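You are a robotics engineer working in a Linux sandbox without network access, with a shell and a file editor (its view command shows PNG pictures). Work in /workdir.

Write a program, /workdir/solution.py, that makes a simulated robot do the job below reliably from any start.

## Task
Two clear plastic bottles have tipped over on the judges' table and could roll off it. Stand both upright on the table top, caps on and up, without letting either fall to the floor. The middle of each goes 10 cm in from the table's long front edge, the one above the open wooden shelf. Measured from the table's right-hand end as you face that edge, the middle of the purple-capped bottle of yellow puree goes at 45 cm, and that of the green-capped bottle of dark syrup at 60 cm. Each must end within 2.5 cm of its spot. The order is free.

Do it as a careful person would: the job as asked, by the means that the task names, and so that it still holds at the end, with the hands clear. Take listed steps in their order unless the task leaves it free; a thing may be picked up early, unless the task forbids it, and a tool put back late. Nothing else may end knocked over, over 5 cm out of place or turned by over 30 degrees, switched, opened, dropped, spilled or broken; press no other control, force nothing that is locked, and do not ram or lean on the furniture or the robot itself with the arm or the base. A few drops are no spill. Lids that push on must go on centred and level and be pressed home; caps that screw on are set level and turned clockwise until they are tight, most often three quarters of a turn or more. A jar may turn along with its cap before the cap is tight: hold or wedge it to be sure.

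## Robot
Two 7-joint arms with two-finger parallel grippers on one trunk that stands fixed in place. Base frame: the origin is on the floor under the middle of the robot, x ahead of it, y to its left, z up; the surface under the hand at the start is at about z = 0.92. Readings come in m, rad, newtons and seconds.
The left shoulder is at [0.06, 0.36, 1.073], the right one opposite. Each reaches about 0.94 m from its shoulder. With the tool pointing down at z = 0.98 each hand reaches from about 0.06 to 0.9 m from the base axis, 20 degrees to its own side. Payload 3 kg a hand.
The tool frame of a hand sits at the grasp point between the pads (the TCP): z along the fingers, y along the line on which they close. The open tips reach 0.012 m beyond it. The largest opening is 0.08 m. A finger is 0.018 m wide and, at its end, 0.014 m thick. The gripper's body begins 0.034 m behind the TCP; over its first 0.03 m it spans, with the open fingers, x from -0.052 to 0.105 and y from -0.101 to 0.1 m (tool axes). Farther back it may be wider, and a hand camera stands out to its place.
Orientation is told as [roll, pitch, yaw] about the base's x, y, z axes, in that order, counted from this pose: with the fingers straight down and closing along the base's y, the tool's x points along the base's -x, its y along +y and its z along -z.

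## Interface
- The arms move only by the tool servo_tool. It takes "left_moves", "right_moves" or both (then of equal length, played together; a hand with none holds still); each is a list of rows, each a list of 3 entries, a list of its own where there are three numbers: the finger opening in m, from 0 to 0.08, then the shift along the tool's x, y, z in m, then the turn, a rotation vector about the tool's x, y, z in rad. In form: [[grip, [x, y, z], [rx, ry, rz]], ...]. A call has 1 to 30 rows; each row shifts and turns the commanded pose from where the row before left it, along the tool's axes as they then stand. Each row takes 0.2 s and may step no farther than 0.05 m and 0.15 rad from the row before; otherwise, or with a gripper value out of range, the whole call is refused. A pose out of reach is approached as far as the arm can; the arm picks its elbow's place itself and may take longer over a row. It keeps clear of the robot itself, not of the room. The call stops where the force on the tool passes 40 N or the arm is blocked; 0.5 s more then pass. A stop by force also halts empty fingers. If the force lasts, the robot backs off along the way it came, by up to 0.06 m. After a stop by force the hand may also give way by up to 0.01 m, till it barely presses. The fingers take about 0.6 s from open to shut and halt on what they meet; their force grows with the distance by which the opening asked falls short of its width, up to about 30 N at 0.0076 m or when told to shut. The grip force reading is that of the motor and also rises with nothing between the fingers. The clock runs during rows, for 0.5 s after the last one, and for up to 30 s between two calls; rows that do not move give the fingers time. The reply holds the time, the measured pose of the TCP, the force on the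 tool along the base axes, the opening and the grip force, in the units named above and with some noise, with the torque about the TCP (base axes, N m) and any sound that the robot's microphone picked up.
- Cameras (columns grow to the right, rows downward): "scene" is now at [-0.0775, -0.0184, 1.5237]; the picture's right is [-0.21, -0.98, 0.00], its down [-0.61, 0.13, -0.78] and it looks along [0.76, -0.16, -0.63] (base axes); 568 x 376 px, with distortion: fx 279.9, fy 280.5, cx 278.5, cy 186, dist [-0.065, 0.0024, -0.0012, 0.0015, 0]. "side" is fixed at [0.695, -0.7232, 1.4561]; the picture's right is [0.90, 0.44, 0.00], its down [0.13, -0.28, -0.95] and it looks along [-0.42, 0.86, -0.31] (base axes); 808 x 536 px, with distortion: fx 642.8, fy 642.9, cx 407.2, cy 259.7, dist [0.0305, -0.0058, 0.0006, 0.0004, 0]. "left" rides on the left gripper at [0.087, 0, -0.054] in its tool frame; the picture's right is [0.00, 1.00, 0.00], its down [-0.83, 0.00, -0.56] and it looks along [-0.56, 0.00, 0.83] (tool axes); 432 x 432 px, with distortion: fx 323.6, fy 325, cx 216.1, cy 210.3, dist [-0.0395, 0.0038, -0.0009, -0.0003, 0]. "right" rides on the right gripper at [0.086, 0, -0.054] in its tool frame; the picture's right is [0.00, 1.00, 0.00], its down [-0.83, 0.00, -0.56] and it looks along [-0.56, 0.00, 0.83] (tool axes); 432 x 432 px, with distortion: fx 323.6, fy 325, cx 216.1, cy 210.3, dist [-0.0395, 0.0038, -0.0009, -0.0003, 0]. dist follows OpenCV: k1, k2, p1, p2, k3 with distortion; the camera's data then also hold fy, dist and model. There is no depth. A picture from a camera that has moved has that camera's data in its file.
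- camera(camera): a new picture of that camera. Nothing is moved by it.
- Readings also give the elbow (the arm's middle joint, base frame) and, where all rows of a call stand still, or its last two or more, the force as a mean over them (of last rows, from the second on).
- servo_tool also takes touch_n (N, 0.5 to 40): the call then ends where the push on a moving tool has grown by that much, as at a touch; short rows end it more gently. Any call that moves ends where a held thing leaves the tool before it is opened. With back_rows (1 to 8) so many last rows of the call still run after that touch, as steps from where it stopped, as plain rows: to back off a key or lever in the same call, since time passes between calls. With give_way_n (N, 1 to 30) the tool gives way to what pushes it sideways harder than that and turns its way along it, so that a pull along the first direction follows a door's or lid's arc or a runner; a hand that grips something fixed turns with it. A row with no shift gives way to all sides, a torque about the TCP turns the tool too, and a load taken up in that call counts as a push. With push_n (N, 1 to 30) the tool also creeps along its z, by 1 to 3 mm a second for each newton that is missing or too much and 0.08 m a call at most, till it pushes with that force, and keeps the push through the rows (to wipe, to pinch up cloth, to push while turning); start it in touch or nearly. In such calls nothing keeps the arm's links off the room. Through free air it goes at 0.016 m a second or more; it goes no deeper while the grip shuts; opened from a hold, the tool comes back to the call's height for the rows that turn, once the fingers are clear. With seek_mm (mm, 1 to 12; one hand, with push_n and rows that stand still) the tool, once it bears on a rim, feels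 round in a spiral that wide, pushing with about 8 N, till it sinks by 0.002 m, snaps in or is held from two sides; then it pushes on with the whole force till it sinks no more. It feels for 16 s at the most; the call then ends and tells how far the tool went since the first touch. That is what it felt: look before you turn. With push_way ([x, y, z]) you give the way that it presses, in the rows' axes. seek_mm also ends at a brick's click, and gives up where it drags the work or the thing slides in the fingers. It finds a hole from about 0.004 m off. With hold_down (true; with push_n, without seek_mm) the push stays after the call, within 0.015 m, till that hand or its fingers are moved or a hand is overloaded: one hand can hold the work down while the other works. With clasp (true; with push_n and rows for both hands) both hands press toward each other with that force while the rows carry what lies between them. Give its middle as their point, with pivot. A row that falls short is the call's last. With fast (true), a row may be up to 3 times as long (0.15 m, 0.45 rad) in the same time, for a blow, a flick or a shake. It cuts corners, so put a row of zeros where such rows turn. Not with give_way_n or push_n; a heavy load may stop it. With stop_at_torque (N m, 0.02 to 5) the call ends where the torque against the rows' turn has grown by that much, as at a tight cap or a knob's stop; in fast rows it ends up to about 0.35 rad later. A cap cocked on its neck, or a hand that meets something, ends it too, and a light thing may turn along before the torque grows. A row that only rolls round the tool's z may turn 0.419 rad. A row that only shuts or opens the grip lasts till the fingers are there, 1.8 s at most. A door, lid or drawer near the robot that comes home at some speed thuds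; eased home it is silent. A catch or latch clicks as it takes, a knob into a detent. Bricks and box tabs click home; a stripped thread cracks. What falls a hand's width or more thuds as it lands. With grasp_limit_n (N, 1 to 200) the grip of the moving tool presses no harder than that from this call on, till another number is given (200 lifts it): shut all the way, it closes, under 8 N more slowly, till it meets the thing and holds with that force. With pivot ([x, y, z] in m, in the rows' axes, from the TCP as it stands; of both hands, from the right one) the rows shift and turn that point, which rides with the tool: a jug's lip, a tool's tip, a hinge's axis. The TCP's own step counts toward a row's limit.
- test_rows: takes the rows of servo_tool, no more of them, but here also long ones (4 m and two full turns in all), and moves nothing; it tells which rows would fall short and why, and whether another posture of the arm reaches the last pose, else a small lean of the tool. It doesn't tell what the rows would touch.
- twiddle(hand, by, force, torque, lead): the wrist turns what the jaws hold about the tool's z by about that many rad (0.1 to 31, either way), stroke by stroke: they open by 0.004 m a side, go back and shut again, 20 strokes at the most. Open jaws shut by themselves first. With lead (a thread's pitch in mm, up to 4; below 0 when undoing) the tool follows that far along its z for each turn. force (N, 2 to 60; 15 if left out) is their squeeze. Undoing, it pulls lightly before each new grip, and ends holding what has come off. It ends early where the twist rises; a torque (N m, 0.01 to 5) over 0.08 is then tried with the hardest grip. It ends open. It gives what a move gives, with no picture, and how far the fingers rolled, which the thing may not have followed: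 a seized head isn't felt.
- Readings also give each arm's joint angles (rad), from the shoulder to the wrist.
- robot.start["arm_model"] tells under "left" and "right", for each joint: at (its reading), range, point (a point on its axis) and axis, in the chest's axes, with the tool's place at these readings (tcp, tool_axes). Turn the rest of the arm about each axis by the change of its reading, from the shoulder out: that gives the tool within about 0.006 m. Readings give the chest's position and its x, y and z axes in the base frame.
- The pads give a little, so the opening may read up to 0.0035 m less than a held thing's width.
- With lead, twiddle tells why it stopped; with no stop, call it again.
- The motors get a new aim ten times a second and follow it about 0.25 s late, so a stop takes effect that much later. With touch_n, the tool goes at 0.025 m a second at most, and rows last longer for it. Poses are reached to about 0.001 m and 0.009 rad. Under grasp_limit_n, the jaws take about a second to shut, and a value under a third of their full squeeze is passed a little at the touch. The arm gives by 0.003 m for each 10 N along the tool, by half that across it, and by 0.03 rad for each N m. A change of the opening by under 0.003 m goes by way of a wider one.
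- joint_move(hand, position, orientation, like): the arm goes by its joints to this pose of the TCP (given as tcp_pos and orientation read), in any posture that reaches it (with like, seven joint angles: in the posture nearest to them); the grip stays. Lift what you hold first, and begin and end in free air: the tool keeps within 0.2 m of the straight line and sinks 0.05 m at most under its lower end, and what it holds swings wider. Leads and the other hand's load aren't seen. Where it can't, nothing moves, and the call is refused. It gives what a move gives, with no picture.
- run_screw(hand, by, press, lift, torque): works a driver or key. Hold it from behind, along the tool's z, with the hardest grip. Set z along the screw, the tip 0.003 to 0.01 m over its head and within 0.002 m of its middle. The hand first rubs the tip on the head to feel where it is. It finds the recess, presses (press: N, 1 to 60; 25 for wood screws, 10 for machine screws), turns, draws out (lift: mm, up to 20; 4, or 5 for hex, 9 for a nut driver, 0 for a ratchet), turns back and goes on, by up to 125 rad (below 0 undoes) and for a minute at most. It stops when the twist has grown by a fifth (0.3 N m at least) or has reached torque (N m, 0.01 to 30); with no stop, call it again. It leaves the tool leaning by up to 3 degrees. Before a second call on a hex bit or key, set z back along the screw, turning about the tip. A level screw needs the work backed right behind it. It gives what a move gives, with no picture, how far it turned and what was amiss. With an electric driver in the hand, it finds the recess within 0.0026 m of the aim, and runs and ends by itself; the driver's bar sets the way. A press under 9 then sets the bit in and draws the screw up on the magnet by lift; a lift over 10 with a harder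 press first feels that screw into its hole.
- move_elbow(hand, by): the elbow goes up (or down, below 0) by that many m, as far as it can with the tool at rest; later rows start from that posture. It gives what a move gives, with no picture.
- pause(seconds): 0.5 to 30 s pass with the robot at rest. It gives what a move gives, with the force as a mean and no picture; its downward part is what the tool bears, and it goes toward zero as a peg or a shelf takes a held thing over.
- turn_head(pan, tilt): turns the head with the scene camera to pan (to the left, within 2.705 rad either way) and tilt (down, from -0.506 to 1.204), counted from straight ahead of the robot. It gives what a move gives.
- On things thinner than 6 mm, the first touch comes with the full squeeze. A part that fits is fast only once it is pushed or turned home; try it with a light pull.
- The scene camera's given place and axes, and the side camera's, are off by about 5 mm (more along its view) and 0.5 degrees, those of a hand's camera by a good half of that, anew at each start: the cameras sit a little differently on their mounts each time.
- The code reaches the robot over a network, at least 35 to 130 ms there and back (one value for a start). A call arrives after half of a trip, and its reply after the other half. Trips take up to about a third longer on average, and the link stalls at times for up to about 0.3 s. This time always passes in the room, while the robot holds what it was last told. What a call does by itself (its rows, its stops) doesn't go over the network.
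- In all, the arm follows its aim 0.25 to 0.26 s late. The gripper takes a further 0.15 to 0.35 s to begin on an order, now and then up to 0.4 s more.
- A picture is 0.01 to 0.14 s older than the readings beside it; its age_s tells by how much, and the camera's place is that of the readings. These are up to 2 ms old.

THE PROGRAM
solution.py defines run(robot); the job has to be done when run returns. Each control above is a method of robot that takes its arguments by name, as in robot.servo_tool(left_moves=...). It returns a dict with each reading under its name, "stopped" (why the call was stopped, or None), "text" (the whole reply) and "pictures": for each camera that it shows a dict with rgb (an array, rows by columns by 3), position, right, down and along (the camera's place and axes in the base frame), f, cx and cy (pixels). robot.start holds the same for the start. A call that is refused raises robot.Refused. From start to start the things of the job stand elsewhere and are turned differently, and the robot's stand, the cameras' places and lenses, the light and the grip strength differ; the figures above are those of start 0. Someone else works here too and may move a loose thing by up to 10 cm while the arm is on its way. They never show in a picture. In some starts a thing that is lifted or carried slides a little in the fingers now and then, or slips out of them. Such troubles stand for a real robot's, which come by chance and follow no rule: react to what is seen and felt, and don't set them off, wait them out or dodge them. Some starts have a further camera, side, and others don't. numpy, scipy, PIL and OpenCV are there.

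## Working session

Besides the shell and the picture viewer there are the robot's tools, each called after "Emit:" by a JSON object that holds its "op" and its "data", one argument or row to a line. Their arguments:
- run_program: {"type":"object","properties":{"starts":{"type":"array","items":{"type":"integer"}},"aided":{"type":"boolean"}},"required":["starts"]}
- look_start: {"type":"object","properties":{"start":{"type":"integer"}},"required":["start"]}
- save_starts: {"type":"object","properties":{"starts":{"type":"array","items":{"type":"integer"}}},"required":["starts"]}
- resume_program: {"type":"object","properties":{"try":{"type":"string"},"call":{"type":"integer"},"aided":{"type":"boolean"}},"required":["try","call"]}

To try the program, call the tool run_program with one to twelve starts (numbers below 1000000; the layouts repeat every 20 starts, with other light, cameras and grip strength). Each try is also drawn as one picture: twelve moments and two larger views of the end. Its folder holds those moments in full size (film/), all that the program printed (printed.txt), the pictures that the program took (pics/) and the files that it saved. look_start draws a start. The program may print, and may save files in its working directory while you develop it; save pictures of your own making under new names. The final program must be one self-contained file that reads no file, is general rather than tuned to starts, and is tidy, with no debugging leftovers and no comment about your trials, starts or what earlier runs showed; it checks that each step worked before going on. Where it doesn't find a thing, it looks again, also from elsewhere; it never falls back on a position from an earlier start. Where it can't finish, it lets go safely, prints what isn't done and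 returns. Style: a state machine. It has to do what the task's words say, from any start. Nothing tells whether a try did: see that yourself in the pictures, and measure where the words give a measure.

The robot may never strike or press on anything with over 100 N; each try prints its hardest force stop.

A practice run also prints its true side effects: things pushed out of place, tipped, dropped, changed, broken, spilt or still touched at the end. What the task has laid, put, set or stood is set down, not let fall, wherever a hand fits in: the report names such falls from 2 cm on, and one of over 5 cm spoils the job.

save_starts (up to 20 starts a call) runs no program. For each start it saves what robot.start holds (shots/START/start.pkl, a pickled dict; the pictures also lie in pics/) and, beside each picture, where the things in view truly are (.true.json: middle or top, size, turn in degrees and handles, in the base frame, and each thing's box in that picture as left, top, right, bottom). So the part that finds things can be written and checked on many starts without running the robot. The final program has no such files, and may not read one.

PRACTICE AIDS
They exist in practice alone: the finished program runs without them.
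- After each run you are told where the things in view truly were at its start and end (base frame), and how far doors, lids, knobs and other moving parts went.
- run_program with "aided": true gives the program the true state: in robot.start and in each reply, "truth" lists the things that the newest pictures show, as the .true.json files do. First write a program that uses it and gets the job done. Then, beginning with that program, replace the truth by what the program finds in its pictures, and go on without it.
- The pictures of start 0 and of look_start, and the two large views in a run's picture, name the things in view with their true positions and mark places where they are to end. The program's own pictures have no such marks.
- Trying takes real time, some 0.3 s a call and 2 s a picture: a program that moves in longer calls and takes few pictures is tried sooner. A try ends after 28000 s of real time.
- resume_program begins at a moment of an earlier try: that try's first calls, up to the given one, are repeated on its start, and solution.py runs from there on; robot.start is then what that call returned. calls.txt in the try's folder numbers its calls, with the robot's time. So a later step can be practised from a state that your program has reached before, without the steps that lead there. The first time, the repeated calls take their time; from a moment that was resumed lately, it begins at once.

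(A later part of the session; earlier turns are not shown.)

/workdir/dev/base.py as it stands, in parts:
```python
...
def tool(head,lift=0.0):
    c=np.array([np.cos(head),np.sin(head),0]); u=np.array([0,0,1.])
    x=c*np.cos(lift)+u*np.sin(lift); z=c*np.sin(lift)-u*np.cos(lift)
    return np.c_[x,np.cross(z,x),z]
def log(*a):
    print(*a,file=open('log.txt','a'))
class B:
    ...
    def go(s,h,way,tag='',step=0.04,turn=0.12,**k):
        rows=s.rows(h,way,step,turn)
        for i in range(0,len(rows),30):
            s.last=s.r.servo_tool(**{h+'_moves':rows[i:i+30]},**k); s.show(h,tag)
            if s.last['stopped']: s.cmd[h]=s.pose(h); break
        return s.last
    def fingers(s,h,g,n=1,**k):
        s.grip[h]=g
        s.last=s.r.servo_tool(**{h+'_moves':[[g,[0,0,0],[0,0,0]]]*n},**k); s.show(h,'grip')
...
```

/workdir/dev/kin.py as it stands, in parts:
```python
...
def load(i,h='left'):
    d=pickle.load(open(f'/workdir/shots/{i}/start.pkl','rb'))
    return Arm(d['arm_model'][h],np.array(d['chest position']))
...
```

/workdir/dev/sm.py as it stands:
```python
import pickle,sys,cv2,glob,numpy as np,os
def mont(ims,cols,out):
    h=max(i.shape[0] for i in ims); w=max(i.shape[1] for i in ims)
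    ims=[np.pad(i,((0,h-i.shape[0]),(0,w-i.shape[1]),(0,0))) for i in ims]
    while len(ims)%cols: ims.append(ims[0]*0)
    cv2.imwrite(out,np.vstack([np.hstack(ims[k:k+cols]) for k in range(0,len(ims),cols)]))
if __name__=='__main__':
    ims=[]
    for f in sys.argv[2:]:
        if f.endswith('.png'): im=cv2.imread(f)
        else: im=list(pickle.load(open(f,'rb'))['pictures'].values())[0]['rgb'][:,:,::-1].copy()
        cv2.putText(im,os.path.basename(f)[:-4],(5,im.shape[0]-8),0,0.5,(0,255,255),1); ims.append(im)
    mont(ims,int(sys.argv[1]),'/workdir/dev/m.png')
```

```bash
cd /workdir; sed -n 6,19p runs/008_start15/log.txt | sed "s/, ('s'[^)]*)//" | cut -c1-130; for i in 9 10 11 12 13 14 15 16 17 18 19; do echo -n "$i: "; grep -E "^(grip|set)" runs/008_start$i/log.txt | python3 -c "
import sys,re
for l in sys.stdin:
    m=re.search(r'^(\w+) \S+ \[(.*?)\].*Fz \S+ (\S+) (\S+)',l)
    print(m[1][0],m[2].split()[2],m[3],m[4],end=' | ')
print()"; done
```

```text
down 13.6 [0.426 0.053 0.949] e [-0.9 -0.6  0. ] Fz 0.3 0.0799 0.2 [('p', [0.417, 0.054, 0.949], 90, -90.0)]  []
grip 16.2 [0.426 0.053 0.949] e [-0.9 -0.7  0.1] Fz 0.18 0.0564 12.5 [('p', [0.417, 0.053, 0.948], 90, -89.0)]  []
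lift 17.9 [0.388 0.054 0.97 ] e [0.6 0.3 0.8] Fz -2.6 0.0564 12.7 [('p', [0.378, 0.054, 0.969], 90, -89.0)]  []
turn1 19.6 [0.383 0.026 0.989] e [-0.8 -0.7  1.4] Fz -2.3 0.0564 12.6 [('p', [0.375, 0.023, 0.99], 75, -109.0)]  []
turn2 21.4 [ 0.38  -0.     1.003] e [-0.2 -0.1  0.5] Fz -2.6 0.0564 12.9 [('p', [0.374, -0.005, 1.006], 60, -109.0)]  []
turn3 23.2 [ 0.376 -0.028  1.014] e [-0.9 -0.5  0.8] Fz -2.2 0.0564 13.1 [('p', [0.372, -0.034, 1.019], 45, -97.0)]  []
turn4 25.0 [ 0.373 -0.054  1.02 ] e [0.1 0.3 1.4] Fz -2.7 0.0564 12.8 [('p', [0.372, -0.06, 1.027], 30, -82.0)]  []
turn5 26.5 [ 0.368 -0.083  1.019] e [-0.7 -0.9 -0.3] Fz -2.5 0.0564 12.8 [('p', [0.369, -0.086, 1.027], 15, -72.0)]  []
turn6 27.9 [ 0.365 -0.11   1.016] e [-0.5 -1.1  1.7] Fz -2.5 0.0561 12.4 [('p', [0.365, -0.111, 1.025], 0, -72.0)]  []
over 29.0 [ 0.36  -0.15   1.015] e [-0.1 -0.2  0.9] Fz -1.2 0.0561 12.6 [('p', [0.36, -0.151, 1.024], 0, -72.0)]  []
set 31.4 [ 0.36  -0.15   0.995] e [-0.3 -0.1 10.8] Fz -0.5 0.0561 12.4 [('p', [0.36, -0.151, 1.004], 0, -72.0)] stopped in row 9 (
grip 32.5 [ 0.36  -0.15   0.995] e [0. 0. 0.] Fz 0.05 0.0799 0.1 [('p', [0.348, -0.148, 1.004], 0, -67.0)]  []
back 35.4 [ 0.361 -0.068  1.145] e [0.9 1.7 0.4] Fz 0.2 0.0799 0.1 [('p', [0.348, -0.147, 1.004], 0, -70.0)]  []
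home 39.9 [0.361 0.051 1.295] e [0.9 0.7 0.1] Fz -0.7 0.0799 0.1 [('p', [0.348, -0.147, 1.004], 0, -70.0)]  []
9: g 0.948 0.0556 11.5 | s 0.995 0.0556 11.4 | g 0.995 0.08 0.1 | g 0.947 0.056 11.8 | s 0.995 0.056 11.2 | g 0.995 0.08 0.1 | 
10: g 0.949 0.0555 11.6 | s 0.992 0.0555 11.9 | g 0.992 0.0798 0.1 | g 0.95 0.056 13.0 | s 0.993 0.056 12.9 | g 0.993 0.0799 0.0 | 
11: g 0.948 0.0557 10.6 | s 0.995 0.0557 10.1 | g 0.995 0.0801 0.0 | g 0.949 0.0556 10.9 | s 0.995 0.0556 11.2 | g 0.996 0.0796 0.1 | 
12: g 0.95 0.0557 11.9 | s 0.995 0.0557 11.9 | g 0.995 0.0799 0.0 | g 0.95 0.0559 13.2 | s 0.995 0.0559 12.4 | g 0.995 0.0795 0.1 | 
13: g 0.949 0.0559 12.5 | s 0.994 0.0559 11.9 | g 0.994 0.0799 0.0 | g 0.95 0.0556 12.3 | s 0.992 0.0556 11.9 | g 0.992 0.08 0.1 | 
14: g 0.949 0.0562 12.3 | s 0.997 0.0562 12.1 | g 0.997 0.0803 0.0 | g 0.952 0.0555 11.7 | s 0.993 0.0555 12.1 | g 0.993 0.0797 0.0 | 
15: g 0.949 0.0564 12.5 | s 0.995 0.0561 12.4 | g 0.995 0.0799 0.1 | g 0.948 0.056 12.5 | s 0.996 0.056 12.9 | g 0.996 0.08 0.1 | 
16: g 0.95 0.0558 11.2 | s 0.995 0.0561 10.4 | g 0.995 0.0798 0.0 | g 0.946 0.0568 11.1 | s 0.993 0.0569 10.9 | g 0.993 0.0801 0.0 | 
17: g 0.949 0.0562 11.2 | s 0.995 0.0562 11.7 | g 0.995 0.0802 0.1 | g 0.949 0.0556 11.7 | s 0.994 0.0556 11.7 | g 0.994 0.0797 0.1 | 
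18: g 0.949 0.0561 10.8 | s 0.995 0.0561 10.6 | g 0.995 0.08 0.0 | g 0.949 0.0558 10.4 | s 0.995 0.0558 10.7 | g 0.995 0.0797 0.1 | 
19: g 0.948 0.0564 11.7 | s 0.996 0.0563 11.3 | g 0.996 0.0801 0.1 | g 0.95 0.0556 11.0 | s 0.995 0.0556 10.9 | g 0.995 0.0798 0.1 | 
```

```bash
cd /workdir; cat > dev/e2.py <<'E'
def tr(r): return [(np.array(t['centre']),t['tilt'],t['yaw']) for t in r['truth'] if 'puree' in t['name']][0]
def run(robot):
    b=B(robot); b.show=lambda *a:None
    rng=np.random.default_rng(2)
    b.fingers('left',0.08)
    n=0; home=np.array([0.41,-0.2,0])
    for k in range(70):
        c,tilt,yaw=tr(b.last)
        if tilt>10: print('fell'); return
        want=rng.uniform(16,26)
        hd=np.radians(270+((yaw-want+15)%30-15)); R=tool(hd,np.pi/2)
        p=np.array([c[0],c[1],0.997])+R@[0,rng.uniform(-.002,.002),rng.uniform(-.002,.002)]
        b.go('left',[(p,R)],step=0.02,turn=0.1)
        b.fingers('left',0.0,grasp_limit_n=200); o=b.last['left_opening']
        if np.linalg.norm((c-home)[:2])>0.02:
            p=home+[0,0,0.997]; b.go('left',[(p+[0,0,0.004],R),(p,R)],step=0.01)
        c,_,y0=tr(b.last)
        b.fingers('left',0.068); c1,_,y1=tr(b.last); d=(c1-c)@R[:,1]
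        log(k,round(want,1),o,round(d*1000,1),y0,y1)
        if abs(d)>0.003:
            n+=1; s=np.sign(d); out=[k,round(want),o,int(s),y1-y0]
            m=n%2
            if m==0:
                b.go('left',[(p+[0,0,-0.004],R),(p+[0,0,-0.008],R)],step=0.002,touch_n=12); out+=['sink',b.last['left_force'],b.last['stopped'] is not None]
                p2=b.cmd['left'][0]; b.grip['left']=0.08
                b.go('left',[(p2+[0,0,-0.004],R)],step=0.001,touch_n=12)
            else:
                b.go('left',[(p+R[:,2]*-0.006,R)],step=0.001); out+=['pull',b.last['left_force'],round((tr(b.last)[0]-c1)@R[:,2]*1000),tr(b.last)[1]]
                b.go('left',[(p,R)],step=0.002); c1=tr(b.last)[0]
                b.fingers('left',0.08)
            c2,t2,y2=tr(b.last); d=(c2-c1)@R[:,1]; out+=['follow',round(d*1000),t2]
            b.go('left',[(p,R)],step=0.002)
            for j in range(8):
                if abs(d)<0.003: break
                b.fingers('left',0.0,grasp_limit_n=5); c=tr(b.last)[0]
                b.fingers('left',0.08); d=(tr(b.last)[0]-c)@R[:,1]; out.append(round(d*1000))
            print(*out)
        else: b.fingers('left',0.08)
E
cat dev/base.py dev/e2.py > solution.py
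```

```text
(no output)
```

Emit:
{"op": "resume_program", "data": {
  "try": "runs/004_start6",
  "call": 21,
  "aided": true
}}

```text
start 6: the program ran to its end; ended at 399 s after 292 calls; force stops 0; side effects: none; picture: runs/009_start6/film.png
truly, at the start (base frame, m): puree bottle middle [0.467, 0.004, 0.949], turned -90.0 degrees; table front edge top [0.435, 0.33, 0.92], turned -90.0 degrees; syrup bottle middle [0.491, 0.146, 0.949], turned -85.0 degrees; wide-knob glass cloche middle [0.691, 0.284, 1.126], turned -90.0 degrees
truly, at the end (base frame, m): puree bottle middle [0.423, -0.203, 1.004], turned -67.0 degrees; table front edge top [0.435, 0.33, 0.92], turned -90.0 degrees; syrup bottle middle [0.491, 0.146, 0.949], turned -85.0 degrees; lid middle [0.423, -0.203, 1.083], turned -67.0 degrees; round-knob glass cloche middle [0.718, -0.246, 1.05], turned -90.0 degrees; lid middle [0.412, 0.14, 0.949], turned -85.0 degrees; mist diffuser middle [0.665, 0.089, 1.034], turned -90.0 degrees; diffuser cover middle [0.665, 0.089, 1.055], turned -90.0 degrees
23 22 0.0567 1 3.0 pull [-0.4, -0.9, 0.0] -2 0 follow 0 0
37 18 0.0566 -1 4.0 sink [0.6, -0.9, -0.6] False follow 0 0
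45 22 0.0569 -1 3.0 pull [0.8, -0.6, 0.2] -1 0 follow 0 0
61 18 0.0561 -1 4.0 sink [-0.5, 0.2, 0.4] False follow 0 0
```

```bash
cd /workdir; cat > dev/data.py <<'E'
import pickle,glob,json,re,numpy as np,os
def start_truth(i):
    T={}
    for f in glob.glob(f'/workdir/shots/{i}/pics/*.true.json'):
        for t in json.load(open(f))['things']: T[t['name']]=t
    return T
def corner(i):
    e=start_truth(i%20)['table front edge']['top']; return np.array([e[0]-0.125,e[1]-0.98])
def starts(cam,ids=range(20)):
    for i in ids:
        yield i,pickle.load(open(f'/workdir/shots/{i}/start.pkl','rb'))['pictures'][cam],start_truth(i),f'shot{i}_{cam}'
def snaps(pat,runs='00[248]'):
    for f in sorted(glob.glob(f'/workdir/runs/{runs}_start*/snap_*_{pat}.pkl')):
        r=pickle.load(open(f,'rb')); i=int(re.search(r'start(\d+)',f)[1])
        p=list(r['pictures'].values())[0]; p['reply']=r
        yield i,p,{t['name']:t for t in r.get('truth',[])},f[14:-4]
E
cd dev; python3 - <<'E'
from data import *
from sm import mont
import cv2
ims=[]
for i,p,T,n in list(snaps('corner_right'))[1:20:2]:
    im=cv2.resize(p['rgb'][20:160,70:260,::-1],None,fx=1.8,fy=1.8,interpolation=cv2.INTER_CUBIC); cv2.putText(im,str(i),(5,20),0,0.6,(0,255,255),1); ims.append(im)
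mont(ims,5,'m.png')
E
```

```text
(no output)
```

View /workdir/dev/m.png

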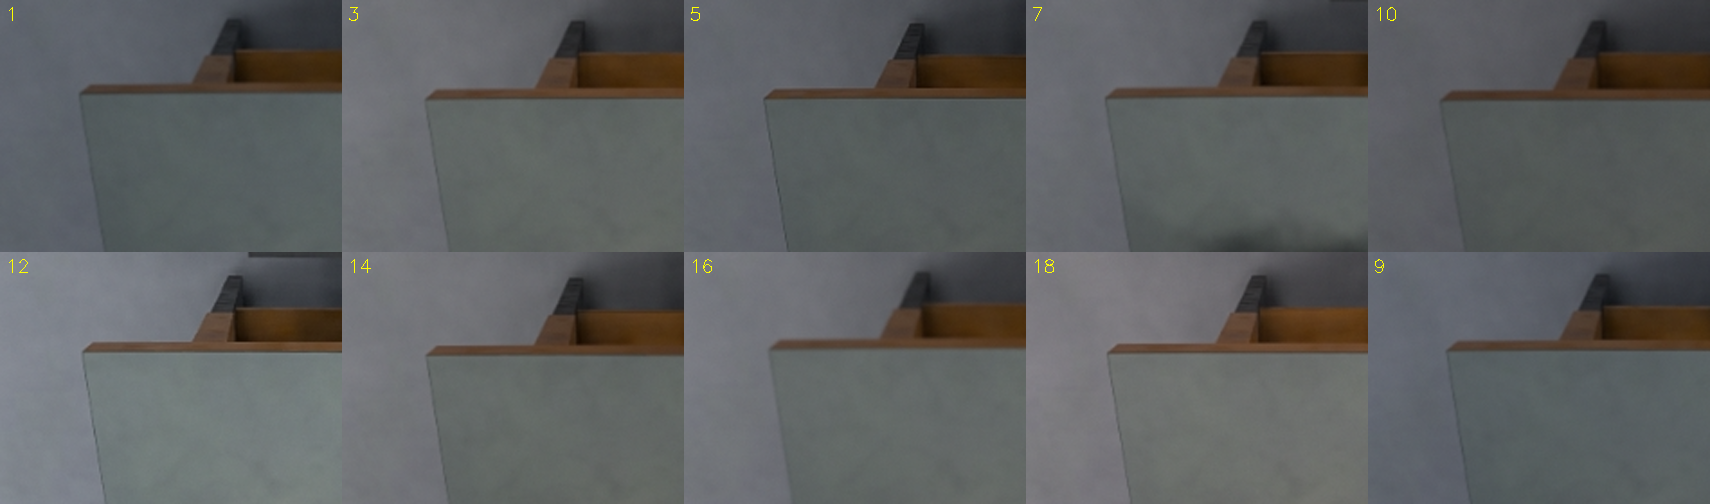

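```bash
cd /workdir/dev; cat > vis.py <<'E'
from dataclasses import dataclass

import cv2
import numpy as np
from scipy import ndimage, optimize
from scipy.spatial.transform import Rotation

TABLE_Z = 0.92
UP = np.array([0.0, 0.0, 1.0])
RADIUS = 0.029
LENGTH = 0.171
CAP_RADIUS = 0.018
CAP_MIDDLE = 0.163
CAP_HALF = 0.008
RING_AT = 0.149
RING_RADIUS = 0.0175
PROFILE = np.array([[0.0, 0.029], [0.108, 0.029], [0.144, 0.015], [0.155, 0.015]])


def level(heading):
    return np.stack([np.cos(heading), np.sin(heading), np.zeros_like(heading)], axis=-1)


def unit(vectors):
    return vectors / (np.linalg.norm(vectors, axis=-1, keepdims=True) + 1e-12)


def ramp(values, low, high):
    return np.clip((values - low) / (high - low), 0.0, 1.0)


class View:
    """A picture with its camera: projection, and colour measures that ignore the cast."""

    def __init__(self, picture):
        self.origin = np.array(picture["position"], float)
        self.axes = np.array([picture["right"], picture["down"], picture["along"]], float)
        self.focal = np.array([picture["f"], picture.get("fy", picture["f"])])
        self.centre = np.array([picture["cx"], picture["cy"]])
        self.dist = np.array(picture.get("dist", np.zeros(5)), float)
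        rgb = cv2.GaussianBlur(np.asarray(picture["rgb"], np.float32), (0, 0), 0.7)
        self.size = np.array(rgb.shape[1::-1])
        peak = rgb.max(axis=2)
        greys = rgb[(rgb.min(axis=2) > 0.65 * peak) & (peak > 35) & (peak < 235)]
        grey = np.median(greys, axis=0) if len(greys) > 500 else np.full(3, 100.0)
        self.rgb = (rgb / grey).astype(np.float32)
        red, green, blue = np.moveaxis(self.rgb, 2, 0)
        self.bright = self.rgb.max(axis=2)
        scale = self.bright + 0.1
        self.tints = {
            "purple": (np.minimum(red, blue) - green) / scale,
            "green": (green - np.maximum(red, blue)) / scale,
            "yellow": (np.minimum(red, green) - blue) / scale,
            "wood": np.minimum(red - blue, 2.5 * (red - green)) / scale,
        }

    def project(self, points):
        """Pixels of points in the base frame; NaN for those that the lens can't see."""
        local = (points - self.origin) @ self.axes.T
        depth = np.where(local[..., 2] > 0.005, local[..., 2], np.nan)
        x, y = local[..., 0] / depth, local[..., 1] / depth
        k1, k2, p1, p2, k3 = self.dist
        r2 = x * x + y * y
        gain = np.where(r2 < 3.0, 1 + r2 * (k1 + r2 * (k2 + r2 * k3)), np.nan)
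        u = x * gain + 2 * p1 * x * y + p2 * (r2 + 2 * x * x)
        v = y * gain + p1 * (r2 + 2 * y * y) + 2 * p2 * x * y
        return np.stack([u, v], axis=-1) * self.focal + self.centre

    def ray(self, pixel):
        flat = ((np.asarray(pixel, float) - self.centre) / self.focal).reshape(1, 1, 2)
        x, y = cv2.undistortPoints(flat, np.eye(3), self.dist).ravel()
        return unit(np.array([x, y, 1.0]) @ self.axes)

    def at_height(self, pixel, z):
        """The point at height z that a pixel shows, or None."""
        ray = self.ray(pixel)
        reach = (z - self.origin[2]) / ray[2] if ray[2] < -0.1 else -1.0
        return self.origin + reach * ray if reach > 0.03 else None

    def sample(self, image, points):
        """The image at these points of the base frame; NaN outside the picture."""
        pixels = np.nan_to_num(self.project(points), nan=-9.0)
        where = [pixels[..., 1], pixels[..., 0]]
        layers = [ndimage.map_coordinates(layer, where, order=1, cval=np.nan)
                  for layer in np.moveaxis(np.atleast_3d(image), 2, 0)]
        return layers[0] if image.ndim == 2 else np.stack(layers, axis=-1)


@dataclass
class Table:
    """The table top: its front right corner and the way of its front edge."""
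    corner: np.ndarray
    yaw: float
    end_seen: bool

    def point(self, along, inward, height=0.0):
        along, inward = np.broadcast_arrays(along, inward)
        return (self.corner + along[..., None] * level(self.yaw + np.pi / 2)
                + inward[..., None] * level(self.yaw) + height * UP)

    def along(self, points):
        return (points - self.corner) @ level(self.yaw + np.pi / 2)

    def inward(self, points):
        return (points - self.corner) @ level(self.yaw)


def find_table(view):
    """Finds the line where the wooden rim meets the grey top, and where it ends on the right."""
    cell = 0.001
    xs = view.origin[0] + np.arange(0.02, 0.75, cell)
    ys = view.origin[1] + np.arange(-1.0, 0.6, 0.004)
    grid = np.stack([*np.meshgrid(xs, ys), np.full((len(ys), len(xs)), TABLE_Z)], axis=-1)
    wood = view.sample(view.tints["wood"], grid)
    top = (np.abs(wood) < 0.15) & (view.sample(view.bright, grid) > 0.5)
    wood = np.nan_to_num(wood)
    step = np.roll(wood, 3, axis=1) - np.roll(wood, -3, axis=1)
    top_behind = np.roll(ndimage.uniform_filter1d(top.astype(float), 24, axis=1), -18, axis=1)
    peaks = (step == ndimage.maximum_filter1d(step, 15, axis=1)) & (step > 0.13) & (top_behind > 0.8)
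    points = grid[peaks]
    if len(points) < 30:
        return None
    best = np.zeros(len(points), bool)
    for yaw in np.radians(np.arange(-25, 25.1, 0.5)):
        depth = points @ level(yaw)
        near = np.abs(depth[:, None] - depth[::3]) < 0.003
        members = near[:, near.sum(axis=0).argmax()]
        best = members if members.sum() > best.sum() else best
    if best.sum() < 30:
        return None
    points = points[best]
    slope, offset = np.polyfit(points[:, 1], points[:, 0], 1)
    right = points[:, 1].min()
    table = Table(np.array([offset + slope * right, right, TABLE_Z]), -np.arctan(slope), False)

    # The rim truly ends only where the top gives way to the floor beside it.
    along = np.arange(-0.03, 0.03, cell)
    strip = view.sample(view.rgb, table.point(along[:, None], np.arange(0.01, 0.10, 0.003)))
    beyond = view.sample(view.tints["wood"], table.point(np.arange(-0.05, -0.012, 0.002), -0.003))
    if np.isnan(strip).any() or np.isnan(beyond).any() or beyond.max() > 0.15:
        return table
    hue = np.median(strip / strip.sum(axis=2, keepdims=True), axis=1)
    change = np.linalg.norm(hue[6:] - hue[:-6], axis=1)
    end = along[3 + change.argmax()]
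    if change.max() < 0.008 or abs(end) > 0.012:
        return table
    return Table(table.point(end, 0.0), table.yaw, True)


@dataclass
class Bottle:
    """Where a bottle is: its cap's middle, and the way from its foot to its cap."""
    cap: np.ndarray
    axis: np.ndarray
    score: float = 1.0

    @property
    def standing(self):
        return self.axis[2] > 0.7

    @property
    def heading(self):
        return np.arctan2(self.axis[1], self.axis[0])

    def point(self, height):
        return self.cap + np.multiply.outer(np.asarray(height) - CAP_MIDDLE, self.axis)


def circles(bottle, heights, radius):
    first = unit(np.cross(bottle.axis, [0.3, 0.2, 0.6]))
    angles = np.linspace(0, 2 * np.pi, 32, endpoint=False)[:, None]
    circle = radius * (np.cos(angles) * first + np.sin(angles) * np.cross(bottle.axis, first))
    return bottle.point(heights)[:, None] + circle


def cap_match(view, mask, bottle):
    """Overlap (0 to 1) of the coloured pixels near the cap with the cap's expected outline."""
    pixels = view.project(circles(bottle, [CAP_MIDDLE - CAP_HALF, CAP_MIDDLE + CAP_HALF], CAP_RADIUS))
    pixels = pixels.reshape(-1, 2)
    if np.isnan(pixels).any():
        return 0.0
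    width = np.ptp(pixels, axis=0).max()
    low = np.maximum(pixels.min(axis=0) - 0.3 * width, 0).astype(int)
    high = np.minimum(pixels.max(axis=0) + 0.3 * width + 1, view.size).astype(int)
    if (high - low < 3).any():
        return 0.0
    hull = cv2.convexHull(pixels.astype(np.float32))[:, 0]
    inward = unit((np.roll(hull, -1, axis=0) - hull)[:, ::-1] * [-1, 1])
    where = np.stack(np.meshgrid(np.arange(low[0], high[0]), np.arange(low[1], high[1])), axis=-1)
    depth = (where @ inward.T - (hull * inward).sum(axis=1)).min(axis=2)
    inside = ramp(depth, -0.5, 0.5)
    seen = mask[low[1]:high[1], low[0]:high[0]] * (depth > -0.25 * width)
    common = (inside * seen).sum()
    return float(common / (max(inside.sum(), 0.8 * cv2.contourArea(hull)) + seen.sum() - common))


def body_match(view, likeness, cap, headings):
    """For each heading, how well a bottle lying behind this cap stands out from its sides."""
    heights = np.linspace(0.012, 0.140, 33)
    radii = np.interp(heights, *PROFILE.T)[:, None]
    axes = level(np.atleast_1d(headings))[:, None]
    spine = cap + (heights - CAP_MIDDLE)[:, None] * axes
    side = unit(np.cross(axes, spine - view.origin))

    def strip(image, offset):
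        return view.sample(image, spine + offset * side)

    inner = [strip(likeness, share * radii) for share in (-0.8, -0.4, 0.0, 0.4, 0.8)]
    outer = [strip(likeness, sign * (radii + gap)) for sign in (-1, 1) for gap in (0.003, 0.008)]
    stands_out = np.nan_to_num(np.mean(inner, axis=0) - np.mean(outer, axis=0)).mean(axis=1)
    sharp = 0.0
    for sign in (-1, 1):
        within, beside = strip(view.rgb, sign * (radii - 0.003)), strip(view.rgb, sign * (radii + 0.001))
        step = np.linalg.norm(within - beside, axis=-1) / np.linalg.norm(within + beside + 0.2, axis=-1)
        sharp = sharp + np.nan_to_num(np.minimum(step / 0.25, 1.0)).mean(axis=1) / 2
    return 0.6 * stands_out + 0.4 * sharp


def find_bottle(view, table, colour):
    """The best fitting pose, lying or standing, of the bottle with this cap colour, or None."""
    mask = ramp(view.tints[colour], 0.10, 0.24)
    filling = (ramp(view.tints["yellow"], 0.10, 0.25) if colour == "purple"
               else ramp(view.bright, 0.8, 0.5))
    likeness = np.maximum.reduce([mask, filling, ramp(view.rgb.min(axis=2), 1.3, 1.7)])
    blobs, count = ndimage.label(ndimage.binary_opening(mask > 0.5, np.ones((3, 3))))
    headings = np.radians(np.arange(0, 360, 3.0))
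    guesses = []
    for index in range(1, count + 1):
        pixel = np.argwhere(blobs == index).mean(axis=0)[::-1]
        for standing, z in ((True, TABLE_Z + CAP_MIDDLE), (False, TABLE_Z + RADIUS)):
            cap = view.at_height(pixel, z)
            if cap is None or not (-0.1 < table.inward(cap) < 0.45 and table.along(cap) > -0.1):
                continue
            axis = UP if standing else level(headings[body_match(view, likeness, cap, headings).argmax()])
            if cap_match(view, mask, Bottle(cap, axis)) > 0.35:
                guesses.append(Bottle(cap, axis))

    def refined(guess):
        def moved(change):
            cap = guess.cap + [change[0], change[1], 0.0]
            return Bottle(cap, UP if guess.standing else level(guess.heading + 10 * change[2]))

        def fit(change):
            bottle = moved(change)
            match = cap_match(view, mask, bottle)
            if bottle.standing:
                return match
            return (match + body_match(view, likeness, bottle.cap, bottle.heading)[0]) / 2

        start = np.vstack([np.zeros(3), 0.003 * np.eye(3)])
        result = optimize.minimize(lambda change: -fit(change), start[0], method="Nelder-Mead",
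                                   options={"initial_simplex": start, "xatol": 2e-4, "fatol": 2e-3})
        bottle = moved(result.x)
        bottle.score = -result.fun
        bottle.parts = (cap_match(view, mask, bottle), 0 if bottle.standing else body_match(view, likeness, bottle.cap, bottle.heading)[0])
        return bottle

    return sorted(map(refined, guesses), key=lambda b: -b.score)
E
cat > t2.py <<'E'
from data import *
from vis import *
import time
for name,src in (('scene',starts('scene')),('end',snaps('end_scene')),('corner',snaps('corner_right')),('high',snaps('high_left'))):
    out=[];t=time.time()
    for i,p,T,n in src:
        tb=find_table(View(p)); c=corner(i)
        if tb is None: out.append('None'); continue
        ex=tb.inward(np.array([c[0],c[1]+(0.1 if name=='corner' else 0.55),0.92]))
        out.append(f"{-ex*1000:.0f}/{np.degrees(tb.yaw):.1f}/{(tb.corner[1]-c[1])*1000:.0f}{'*' if tb.end_seen else ''}")
    print(name,round((time.time()-t)/len(out),2),' '.join(out))
E
python3 t2.py
```

```text
scene 0.23 -8/0.4/8 -9/0.2/131 -2/-0.3/77 -13/0.2/13* -8/0.5/-1* -7/-0.1/6 -13/-0.1/1* -12/-0.0/96 -0/-0.2/7 -3/-0.1/1 -12/0.8/11 -12/-0.1/13* -5/0.2/61 1/0.6/105 -5/-0.3/25 -6/-0.3/29 -3/0.4/-6 8/0.2/34 -13/-0.0/10 -4/0.1/28
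end 0.22 -9/0.2/-16 -2/-0.3/29 -13/0.2/12* -8/0.5/-1* -7/-0.1/6 -13/-0.1/7 -12/0.0/12 0/-0.2/7 -12/0.8/11 -12/-0.2/18 -5/0.3/49 1/0.6/117 -5/-0.3/25 -6/-0.3/20* -2/0.4/-6 8/0.2/34 -13/-0.0/10 -4/0.1/28 -3/-0.1/1
corner 0.18 -4/-0.2/3* -9/0.3/-1* -5/0.3/-5* -4/0.1/-0* -5/0.4/-3* -5/0.1/-0* -6/-0.2/2* -5/0.2/-0* -8/-0.2/-1* -5/0.2/-5* -4/0.5/3* -4/-0.0/-0* -5/-0.1/-2* -5/0.0/-0* -5/0.3/-5* -3/0.1/2* -7/0.4/1* -2/0.1/-0* -5/0.5/2* -6/0.0/-2*
high 0.19 None None None None None None None None None None 747/-0.2/597* None None None None None None None None 771/-0.7/663* 747/-0.0/574 None 747/-0.1/580* 767/-1.4/666* None None 746/-0.1/583* None None None None None 746/-0.2/589* None None None None None None None
```

```bash
cd /workdir; ls; ls dev; cat dev/vis.py
```

```text
dev
pics
runs
shots
solution.py
start0
base.py
data.py
e1.py
e2.py
e3.py
kin.py
m.png
m_left.png
m_right.png
m_scene.png
m_side.png
mont.py
sm.py
summ.py
t1.py
t2.py
vis.py
z.png
from dataclasses import dataclass

import cv2
import numpy as np
from scipy import ndimage, optimize
from scipy.spatial.transform import Rotation

TABLE_Z = 0.92
UP = np.array([0.0, 0.0, 1.0])
RADIUS = 0.029
LENGTH = 0.171
CAP_RADIUS = 0.018
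CAP_MIDDLE = 0.163
CAP_HALF = 0.008
RING_AT = 0.149
RING_RADIUS = 0.0175
PROFILE = np.array([[0.0, 0.029], [0.108, 0.029], [0.144, 0.015], [0.155, 0.015]])


def level(heading):
    return np.stack([np.cos(heading), np.sin(heading), np.zeros_like(heading)], axis=-1)


def unit(vectors):
    return vectors / (np.linalg.norm(vectors, axis=-1, keepdims=True) + 1e-12)


def ramp(values, low, high):
    return np.clip((values - low) / (high - low), 0.0, 1.0)


class View:
    """A picture with its camera: projection, and colour measures that ignore the cast."""

    def __init__(self, picture):
        self.origin = np.array(picture["position"], float)
        self.axes = np.array([picture["right"], picture["down"], picture["along"]], float)
        self.focal = np.array([picture["f"], picture.get("fy", picture["f"])])
        self.centre = np.array([picture["cx"], picture["cy"]])
        self.dist = np.array(picture.get("dist", np.zeros(5)), float)
        rgb = cv2.GaussianBlur(np.asarray(picture["rgb"], np.float32), (0, 0), 0.7)
        self.size = np.array(rgb.shape[1::-1])
        peak = rgb.max(axis=2)
        greys = rgb[(rgb.min(axis=2) > 0.65 * peak) & (peak > 35) & (peak < 235)]
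        grey = np.median(greys, axis=0) if len(greys) > 500 else np.full(3, 100.0)
        self.rgb = (rgb / grey).astype(np.float32)
        red, green, blue = np.moveaxis(self.rgb, 2, 0)
        self.bright = self.rgb.max(axis=2)
        scale = self.bright + 0.1
        self.tints = {
            "purple": (np.minimum(red, blue) - green) / scale,
            "green": (green - np.maximum(red, blue)) / scale,
            "yellow": (np.minimum(red, green) - blue) / scale,
            "wood": np.minimum(red - blue, 2.5 * (red - green)) / scale,
        }

    def project(self, points):
        """Pixels of points in the base frame; NaN for those that the lens can't see."""
        local = (points - self.origin) @ self.axes.T
        depth = np.where(local[..., 2] > 0.005, local[..., 2], np.nan)
        x, y = local[..., 0] / depth, local[..., 1] / depth
        k1, k2, p1, p2, k3 = self.dist
        r2 = x * x + y * y
        gain = np.where(r2 < 3.0, 1 + r2 * (k1 + r2 * (k2 + r2 * k3)), np.nan)
        u = x * gain + 2 * p1 * x * y + p2 * (r2 + 2 * x * x)
        v = y * gain + p1 * (r2 + 2 * y * y) + 2 * p2 * x * y
        return np.stack([u, v], axis=-1) * self.focal + self.centre

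    def ray(self, pixel):
        flat = ((np.asarray(pixel, float) - self.centre) / self.focal).reshape(1, 1, 2)
        x, y = cv2.undistortPoints(flat, np.eye(3), self.dist).ravel()
        return unit(np.array([x, y, 1.0]) @ self.axes)

    def at_height(self, pixel, z):
        """The point at height z that a pixel shows, or None."""
        ray = self.ray(pixel)
        reach = (z - self.origin[2]) / ray[2] if ray[2] < -0.1 else -1.0
        return self.origin + reach * ray if reach > 0.03 else None

    def sample(self, image, points):
        """The image at these points of the base frame; NaN outside the picture."""
        pixels = np.nan_to_num(self.project(points), nan=-9.0)
        where = [pixels[..., 1], pixels[..., 0]]
        layers = [ndimage.map_coordinates(layer, where, order=1, cval=np.nan)
                  for layer in np.moveaxis(np.atleast_3d(image), 2, 0)]
        return layers[0] if image.ndim == 2 else np.stack(layers, axis=-1)


@dataclass
class Table:
    """The table top: its front right corner and the way of its front edge."""
    corner: np.ndarray
    yaw: float
    end_seen: bool

    def point(self, along, inward, height=0.0):
        along, inward = np.broadcast_arrays(along, inward)
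        return (self.corner + along[..., None] * level(self.yaw + np.pi / 2)
                + inward[..., None] * level(self.yaw) + height * UP)

    def along(self, points):
        return (points - self.corner) @ level(self.yaw + np.pi / 2)

    def inward(self, points):
        return (points - self.corner) @ level(self.yaw)


def find_table(view):
    """Finds the line where the wooden rim meets the grey top, and where it ends on the right."""
    cell = 0.001
    xs = view.origin[0] + np.arange(0.02, 0.75, cell)
    ys = view.origin[1] + np.arange(-1.0, 0.6, 0.004)
    grid = np.stack([*np.meshgrid(xs, ys), np.full((len(ys), len(xs)), TABLE_Z)], axis=-1)
    wood = view.sample(view.tints["wood"], grid)
    top = (np.abs(wood) < 0.15) & (view.sample(view.bright, grid) > 0.5)
    wood = np.nan_to_num(wood)
    step = np.roll(wood, 3, axis=1) - np.roll(wood, -3, axis=1)
    top_behind = np.roll(ndimage.uniform_filter1d(top.astype(float), 24, axis=1), -18, axis=1)
    peaks = (step == ndimage.maximum_filter1d(step, 15, axis=1)) & (step > 0.13) & (top_behind > 0.8)
    points = grid[peaks]
    if len(points) < 30:
        return None
    best = np.zeros(len(points), bool)
    for yaw in np.radians(np.arange(-25, 25.1, 0.5)):
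        depth = points @ level(yaw)
        near = np.abs(depth[:, None] - depth[::3]) < 0.003
        members = near[:, near.sum(axis=0).argmax()]
        best = members if members.sum() > best.sum() else best
    if best.sum() < 30:
        return None
    points = points[best]
    slope, offset = np.polyfit(points[:, 1], points[:, 0], 1)
    right = points[:, 1].min()
    table = Table(np.array([offset + slope * right, right, TABLE_Z]), -np.arctan(slope), False)

    # The rim truly ends only where the top gives way to the floor beside it.
    along = np.arange(-0.03, 0.03, cell)
    strip = view.sample(view.rgb, table.point(along[:, None], np.arange(0.01, 0.10, 0.003)))
    beyond = view.sample(view.tints["wood"], table.point(np.arange(-0.05, -0.012, 0.002), -0.003))
    if np.isnan(strip).any() or np.isnan(beyond).any() or beyond.max() > 0.15:
        return table
    hue = np.median(strip / strip.sum(axis=2, keepdims=True), axis=1)
    change = np.linalg.norm(hue[6:] - hue[:-6], axis=1)
    end = along[3 + change.argmax()]
    if change.max() < 0.008 or abs(end) > 0.012:
        return table
    return Table(table.point(end, 0.0), table.yaw, True)


@dataclass
class Bottle:
    """Where a bottle is: its cap's middle, and the way from its foot to its cap."""
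    cap: np.ndarray
    axis: np.ndarray
    score: float = 1.0

    @property
    def standing(self):
        return self.axis[2] > 0.7

    @property
    def heading(self):
        return np.arctan2(self.axis[1], self.axis[0])

    def point(self, height):
        return self.cap + np.multiply.outer(np.asarray(height) - CAP_MIDDLE, self.axis)


def circles(bottle, heights, radius):
    first = unit(np.cross(bottle.axis, [0.3, 0.2, 0.6]))
    angles = np.linspace(0, 2 * np.pi, 32, endpoint=False)[:, None]
    circle = radius * (np.cos(angles) * first + np.sin(angles) * np.cross(bottle.axis, first))
    return bottle.point(heights)[:, None] + circle


def cap_match(view, mask, bottle):
    """Overlap (0 to 1) of the coloured pixels near the cap with the cap's expected outline."""
    pixels = view.project(circles(bottle, [CAP_MIDDLE - CAP_HALF, CAP_MIDDLE + CAP_HALF], CAP_RADIUS))
    pixels = pixels.reshape(-1, 2)
    if np.isnan(pixels).any():
        return 0.0
    width = np.ptp(pixels, axis=0).max()
    low = np.maximum(pixels.min(axis=0) - 0.3 * width, 0).astype(int)
    high = np.minimum(pixels.max(axis=0) + 0.3 * width + 1, view.size).astype(int)
    if (high - low < 3).any():
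        return 0.0
    hull = cv2.convexHull(pixels.astype(np.float32))[:, 0]
    inward = unit((np.roll(hull, -1, axis=0) - hull)[:, ::-1] * [-1, 1])
    where = np.stack(np.meshgrid(np.arange(low[0], high[0]), np.arange(low[1], high[1])), axis=-1)
    depth = (where @ inward.T - (hull * inward).sum(axis=1)).min(axis=2)
    inside = ramp(depth, -0.5, 0.5)
    seen = mask[low[1]:high[1], low[0]:high[0]] * (depth > -0.25 * width)
    common = (inside * seen).sum()
    return float(common / (max(inside.sum(), 0.8 * cv2.contourArea(hull)) + seen.sum() - common))


def body_match(view, likeness, cap, headings):
    """For each heading, how well a bottle lying behind this cap stands out from its sides."""
    heights = np.linspace(0.012, 0.140, 33)
    radii = np.interp(heights, *PROFILE.T)[:, None]
    axes = level(np.atleast_1d(headings))[:, None]
    spine = cap + (heights - CAP_MIDDLE)[:, None] * axes
    side = unit(np.cross(axes, spine - view.origin))

    def strip(image, offset):
        return view.sample(image, spine + offset * side)

    inner = [strip(likeness, share * radii) for share in (-0.8, -0.4, 0.0, 0.4, 0.8)]
    outer = [strip(likeness, sign * (radii + gap)) for sign in (-1, 1) for gap in (0.003, 0.008)]
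    stands_out = np.nan_to_num(np.mean(inner, axis=0) - np.mean(outer, axis=0)).mean(axis=1)
    sharp = 0.0
    for sign in (-1, 1):
        within, beside = strip(view.rgb, sign * (radii - 0.003)), strip(view.rgb, sign * (radii + 0.001))
        step = np.linalg.norm(within - beside, axis=-1) / np.linalg.norm(within + beside + 0.2, axis=-1)
        sharp = sharp + np.nan_to_num(np.minimum(step / 0.25, 1.0)).mean(axis=1) / 2
    return 0.6 * stands_out + 0.4 * sharp


def find_bottle(view, table, colour):
    """The best fitting pose, lying or standing, of the bottle with this cap colour, or None."""
    mask = ramp(view.tints[colour], 0.10, 0.24)
    filling = (ramp(view.tints["yellow"], 0.10, 0.25) if colour == "purple"
               else ramp(view.bright, 0.8, 0.5))
    likeness = np.maximum.reduce([mask, filling, ramp(view.rgb.min(axis=2), 1.3, 1.7)])
    blobs, count = ndimage.label(ndimage.binary_opening(mask > 0.5, np.ones((3, 3))))
    headings = np.radians(np.arange(0, 360, 3.0))
    guesses = []
    for index in range(1, count + 1):
        pixel = np.argwhere(blobs == index).mean(axis=0)[::-1]
        for standing, z in ((True, TABLE_Z + CAP_MIDDLE), (False, TABLE_Z + RADIUS)):
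            cap = view.at_height(pixel, z)
            if cap is None or not (-0.1 < table.inward(cap) < 0.45 and table.along(cap) > -0.1):
                continue
            axis = UP if standing else level(headings[body_match(view, likeness, cap, headings).argmax()])
            if cap_match(view, mask, Bottle(cap, axis)) > 0.35:
                guesses.append(Bottle(cap, axis))

    def refined(guess):
        def moved(change):
            cap = guess.cap + [change[0], change[1], 0.0]
            return Bottle(cap, UP if guess.standing else level(guess.heading + 10 * change[2]))

        def fit(change):
            bottle = moved(change)
            match = cap_match(view, mask, bottle)
            if bottle.standing:
                return match
            return (match + body_match(view, likeness, bottle.cap, bottle.heading)[0]) / 2

        start = np.vstack([np.zeros(3), 0.003 * np.eye(3)])
        result = optimize.minimize(lambda change: -fit(change), start[0], method="Nelder-Mead",
                                   options={"initial_simplex": start, "xatol": 2e-4, "fatol": 2e-3})
        bottle = moved(result.x)
        bottle.score = -result.fun
        bottle.parts = (cap_match(view, mask, bottle), 0 if bottle.standing else body_match(view, likeness, bottle.cap, bottle.heading)[0])
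        return bottle

    return sorted(map(refined, guesses), key=lambda b: -b.score)
```

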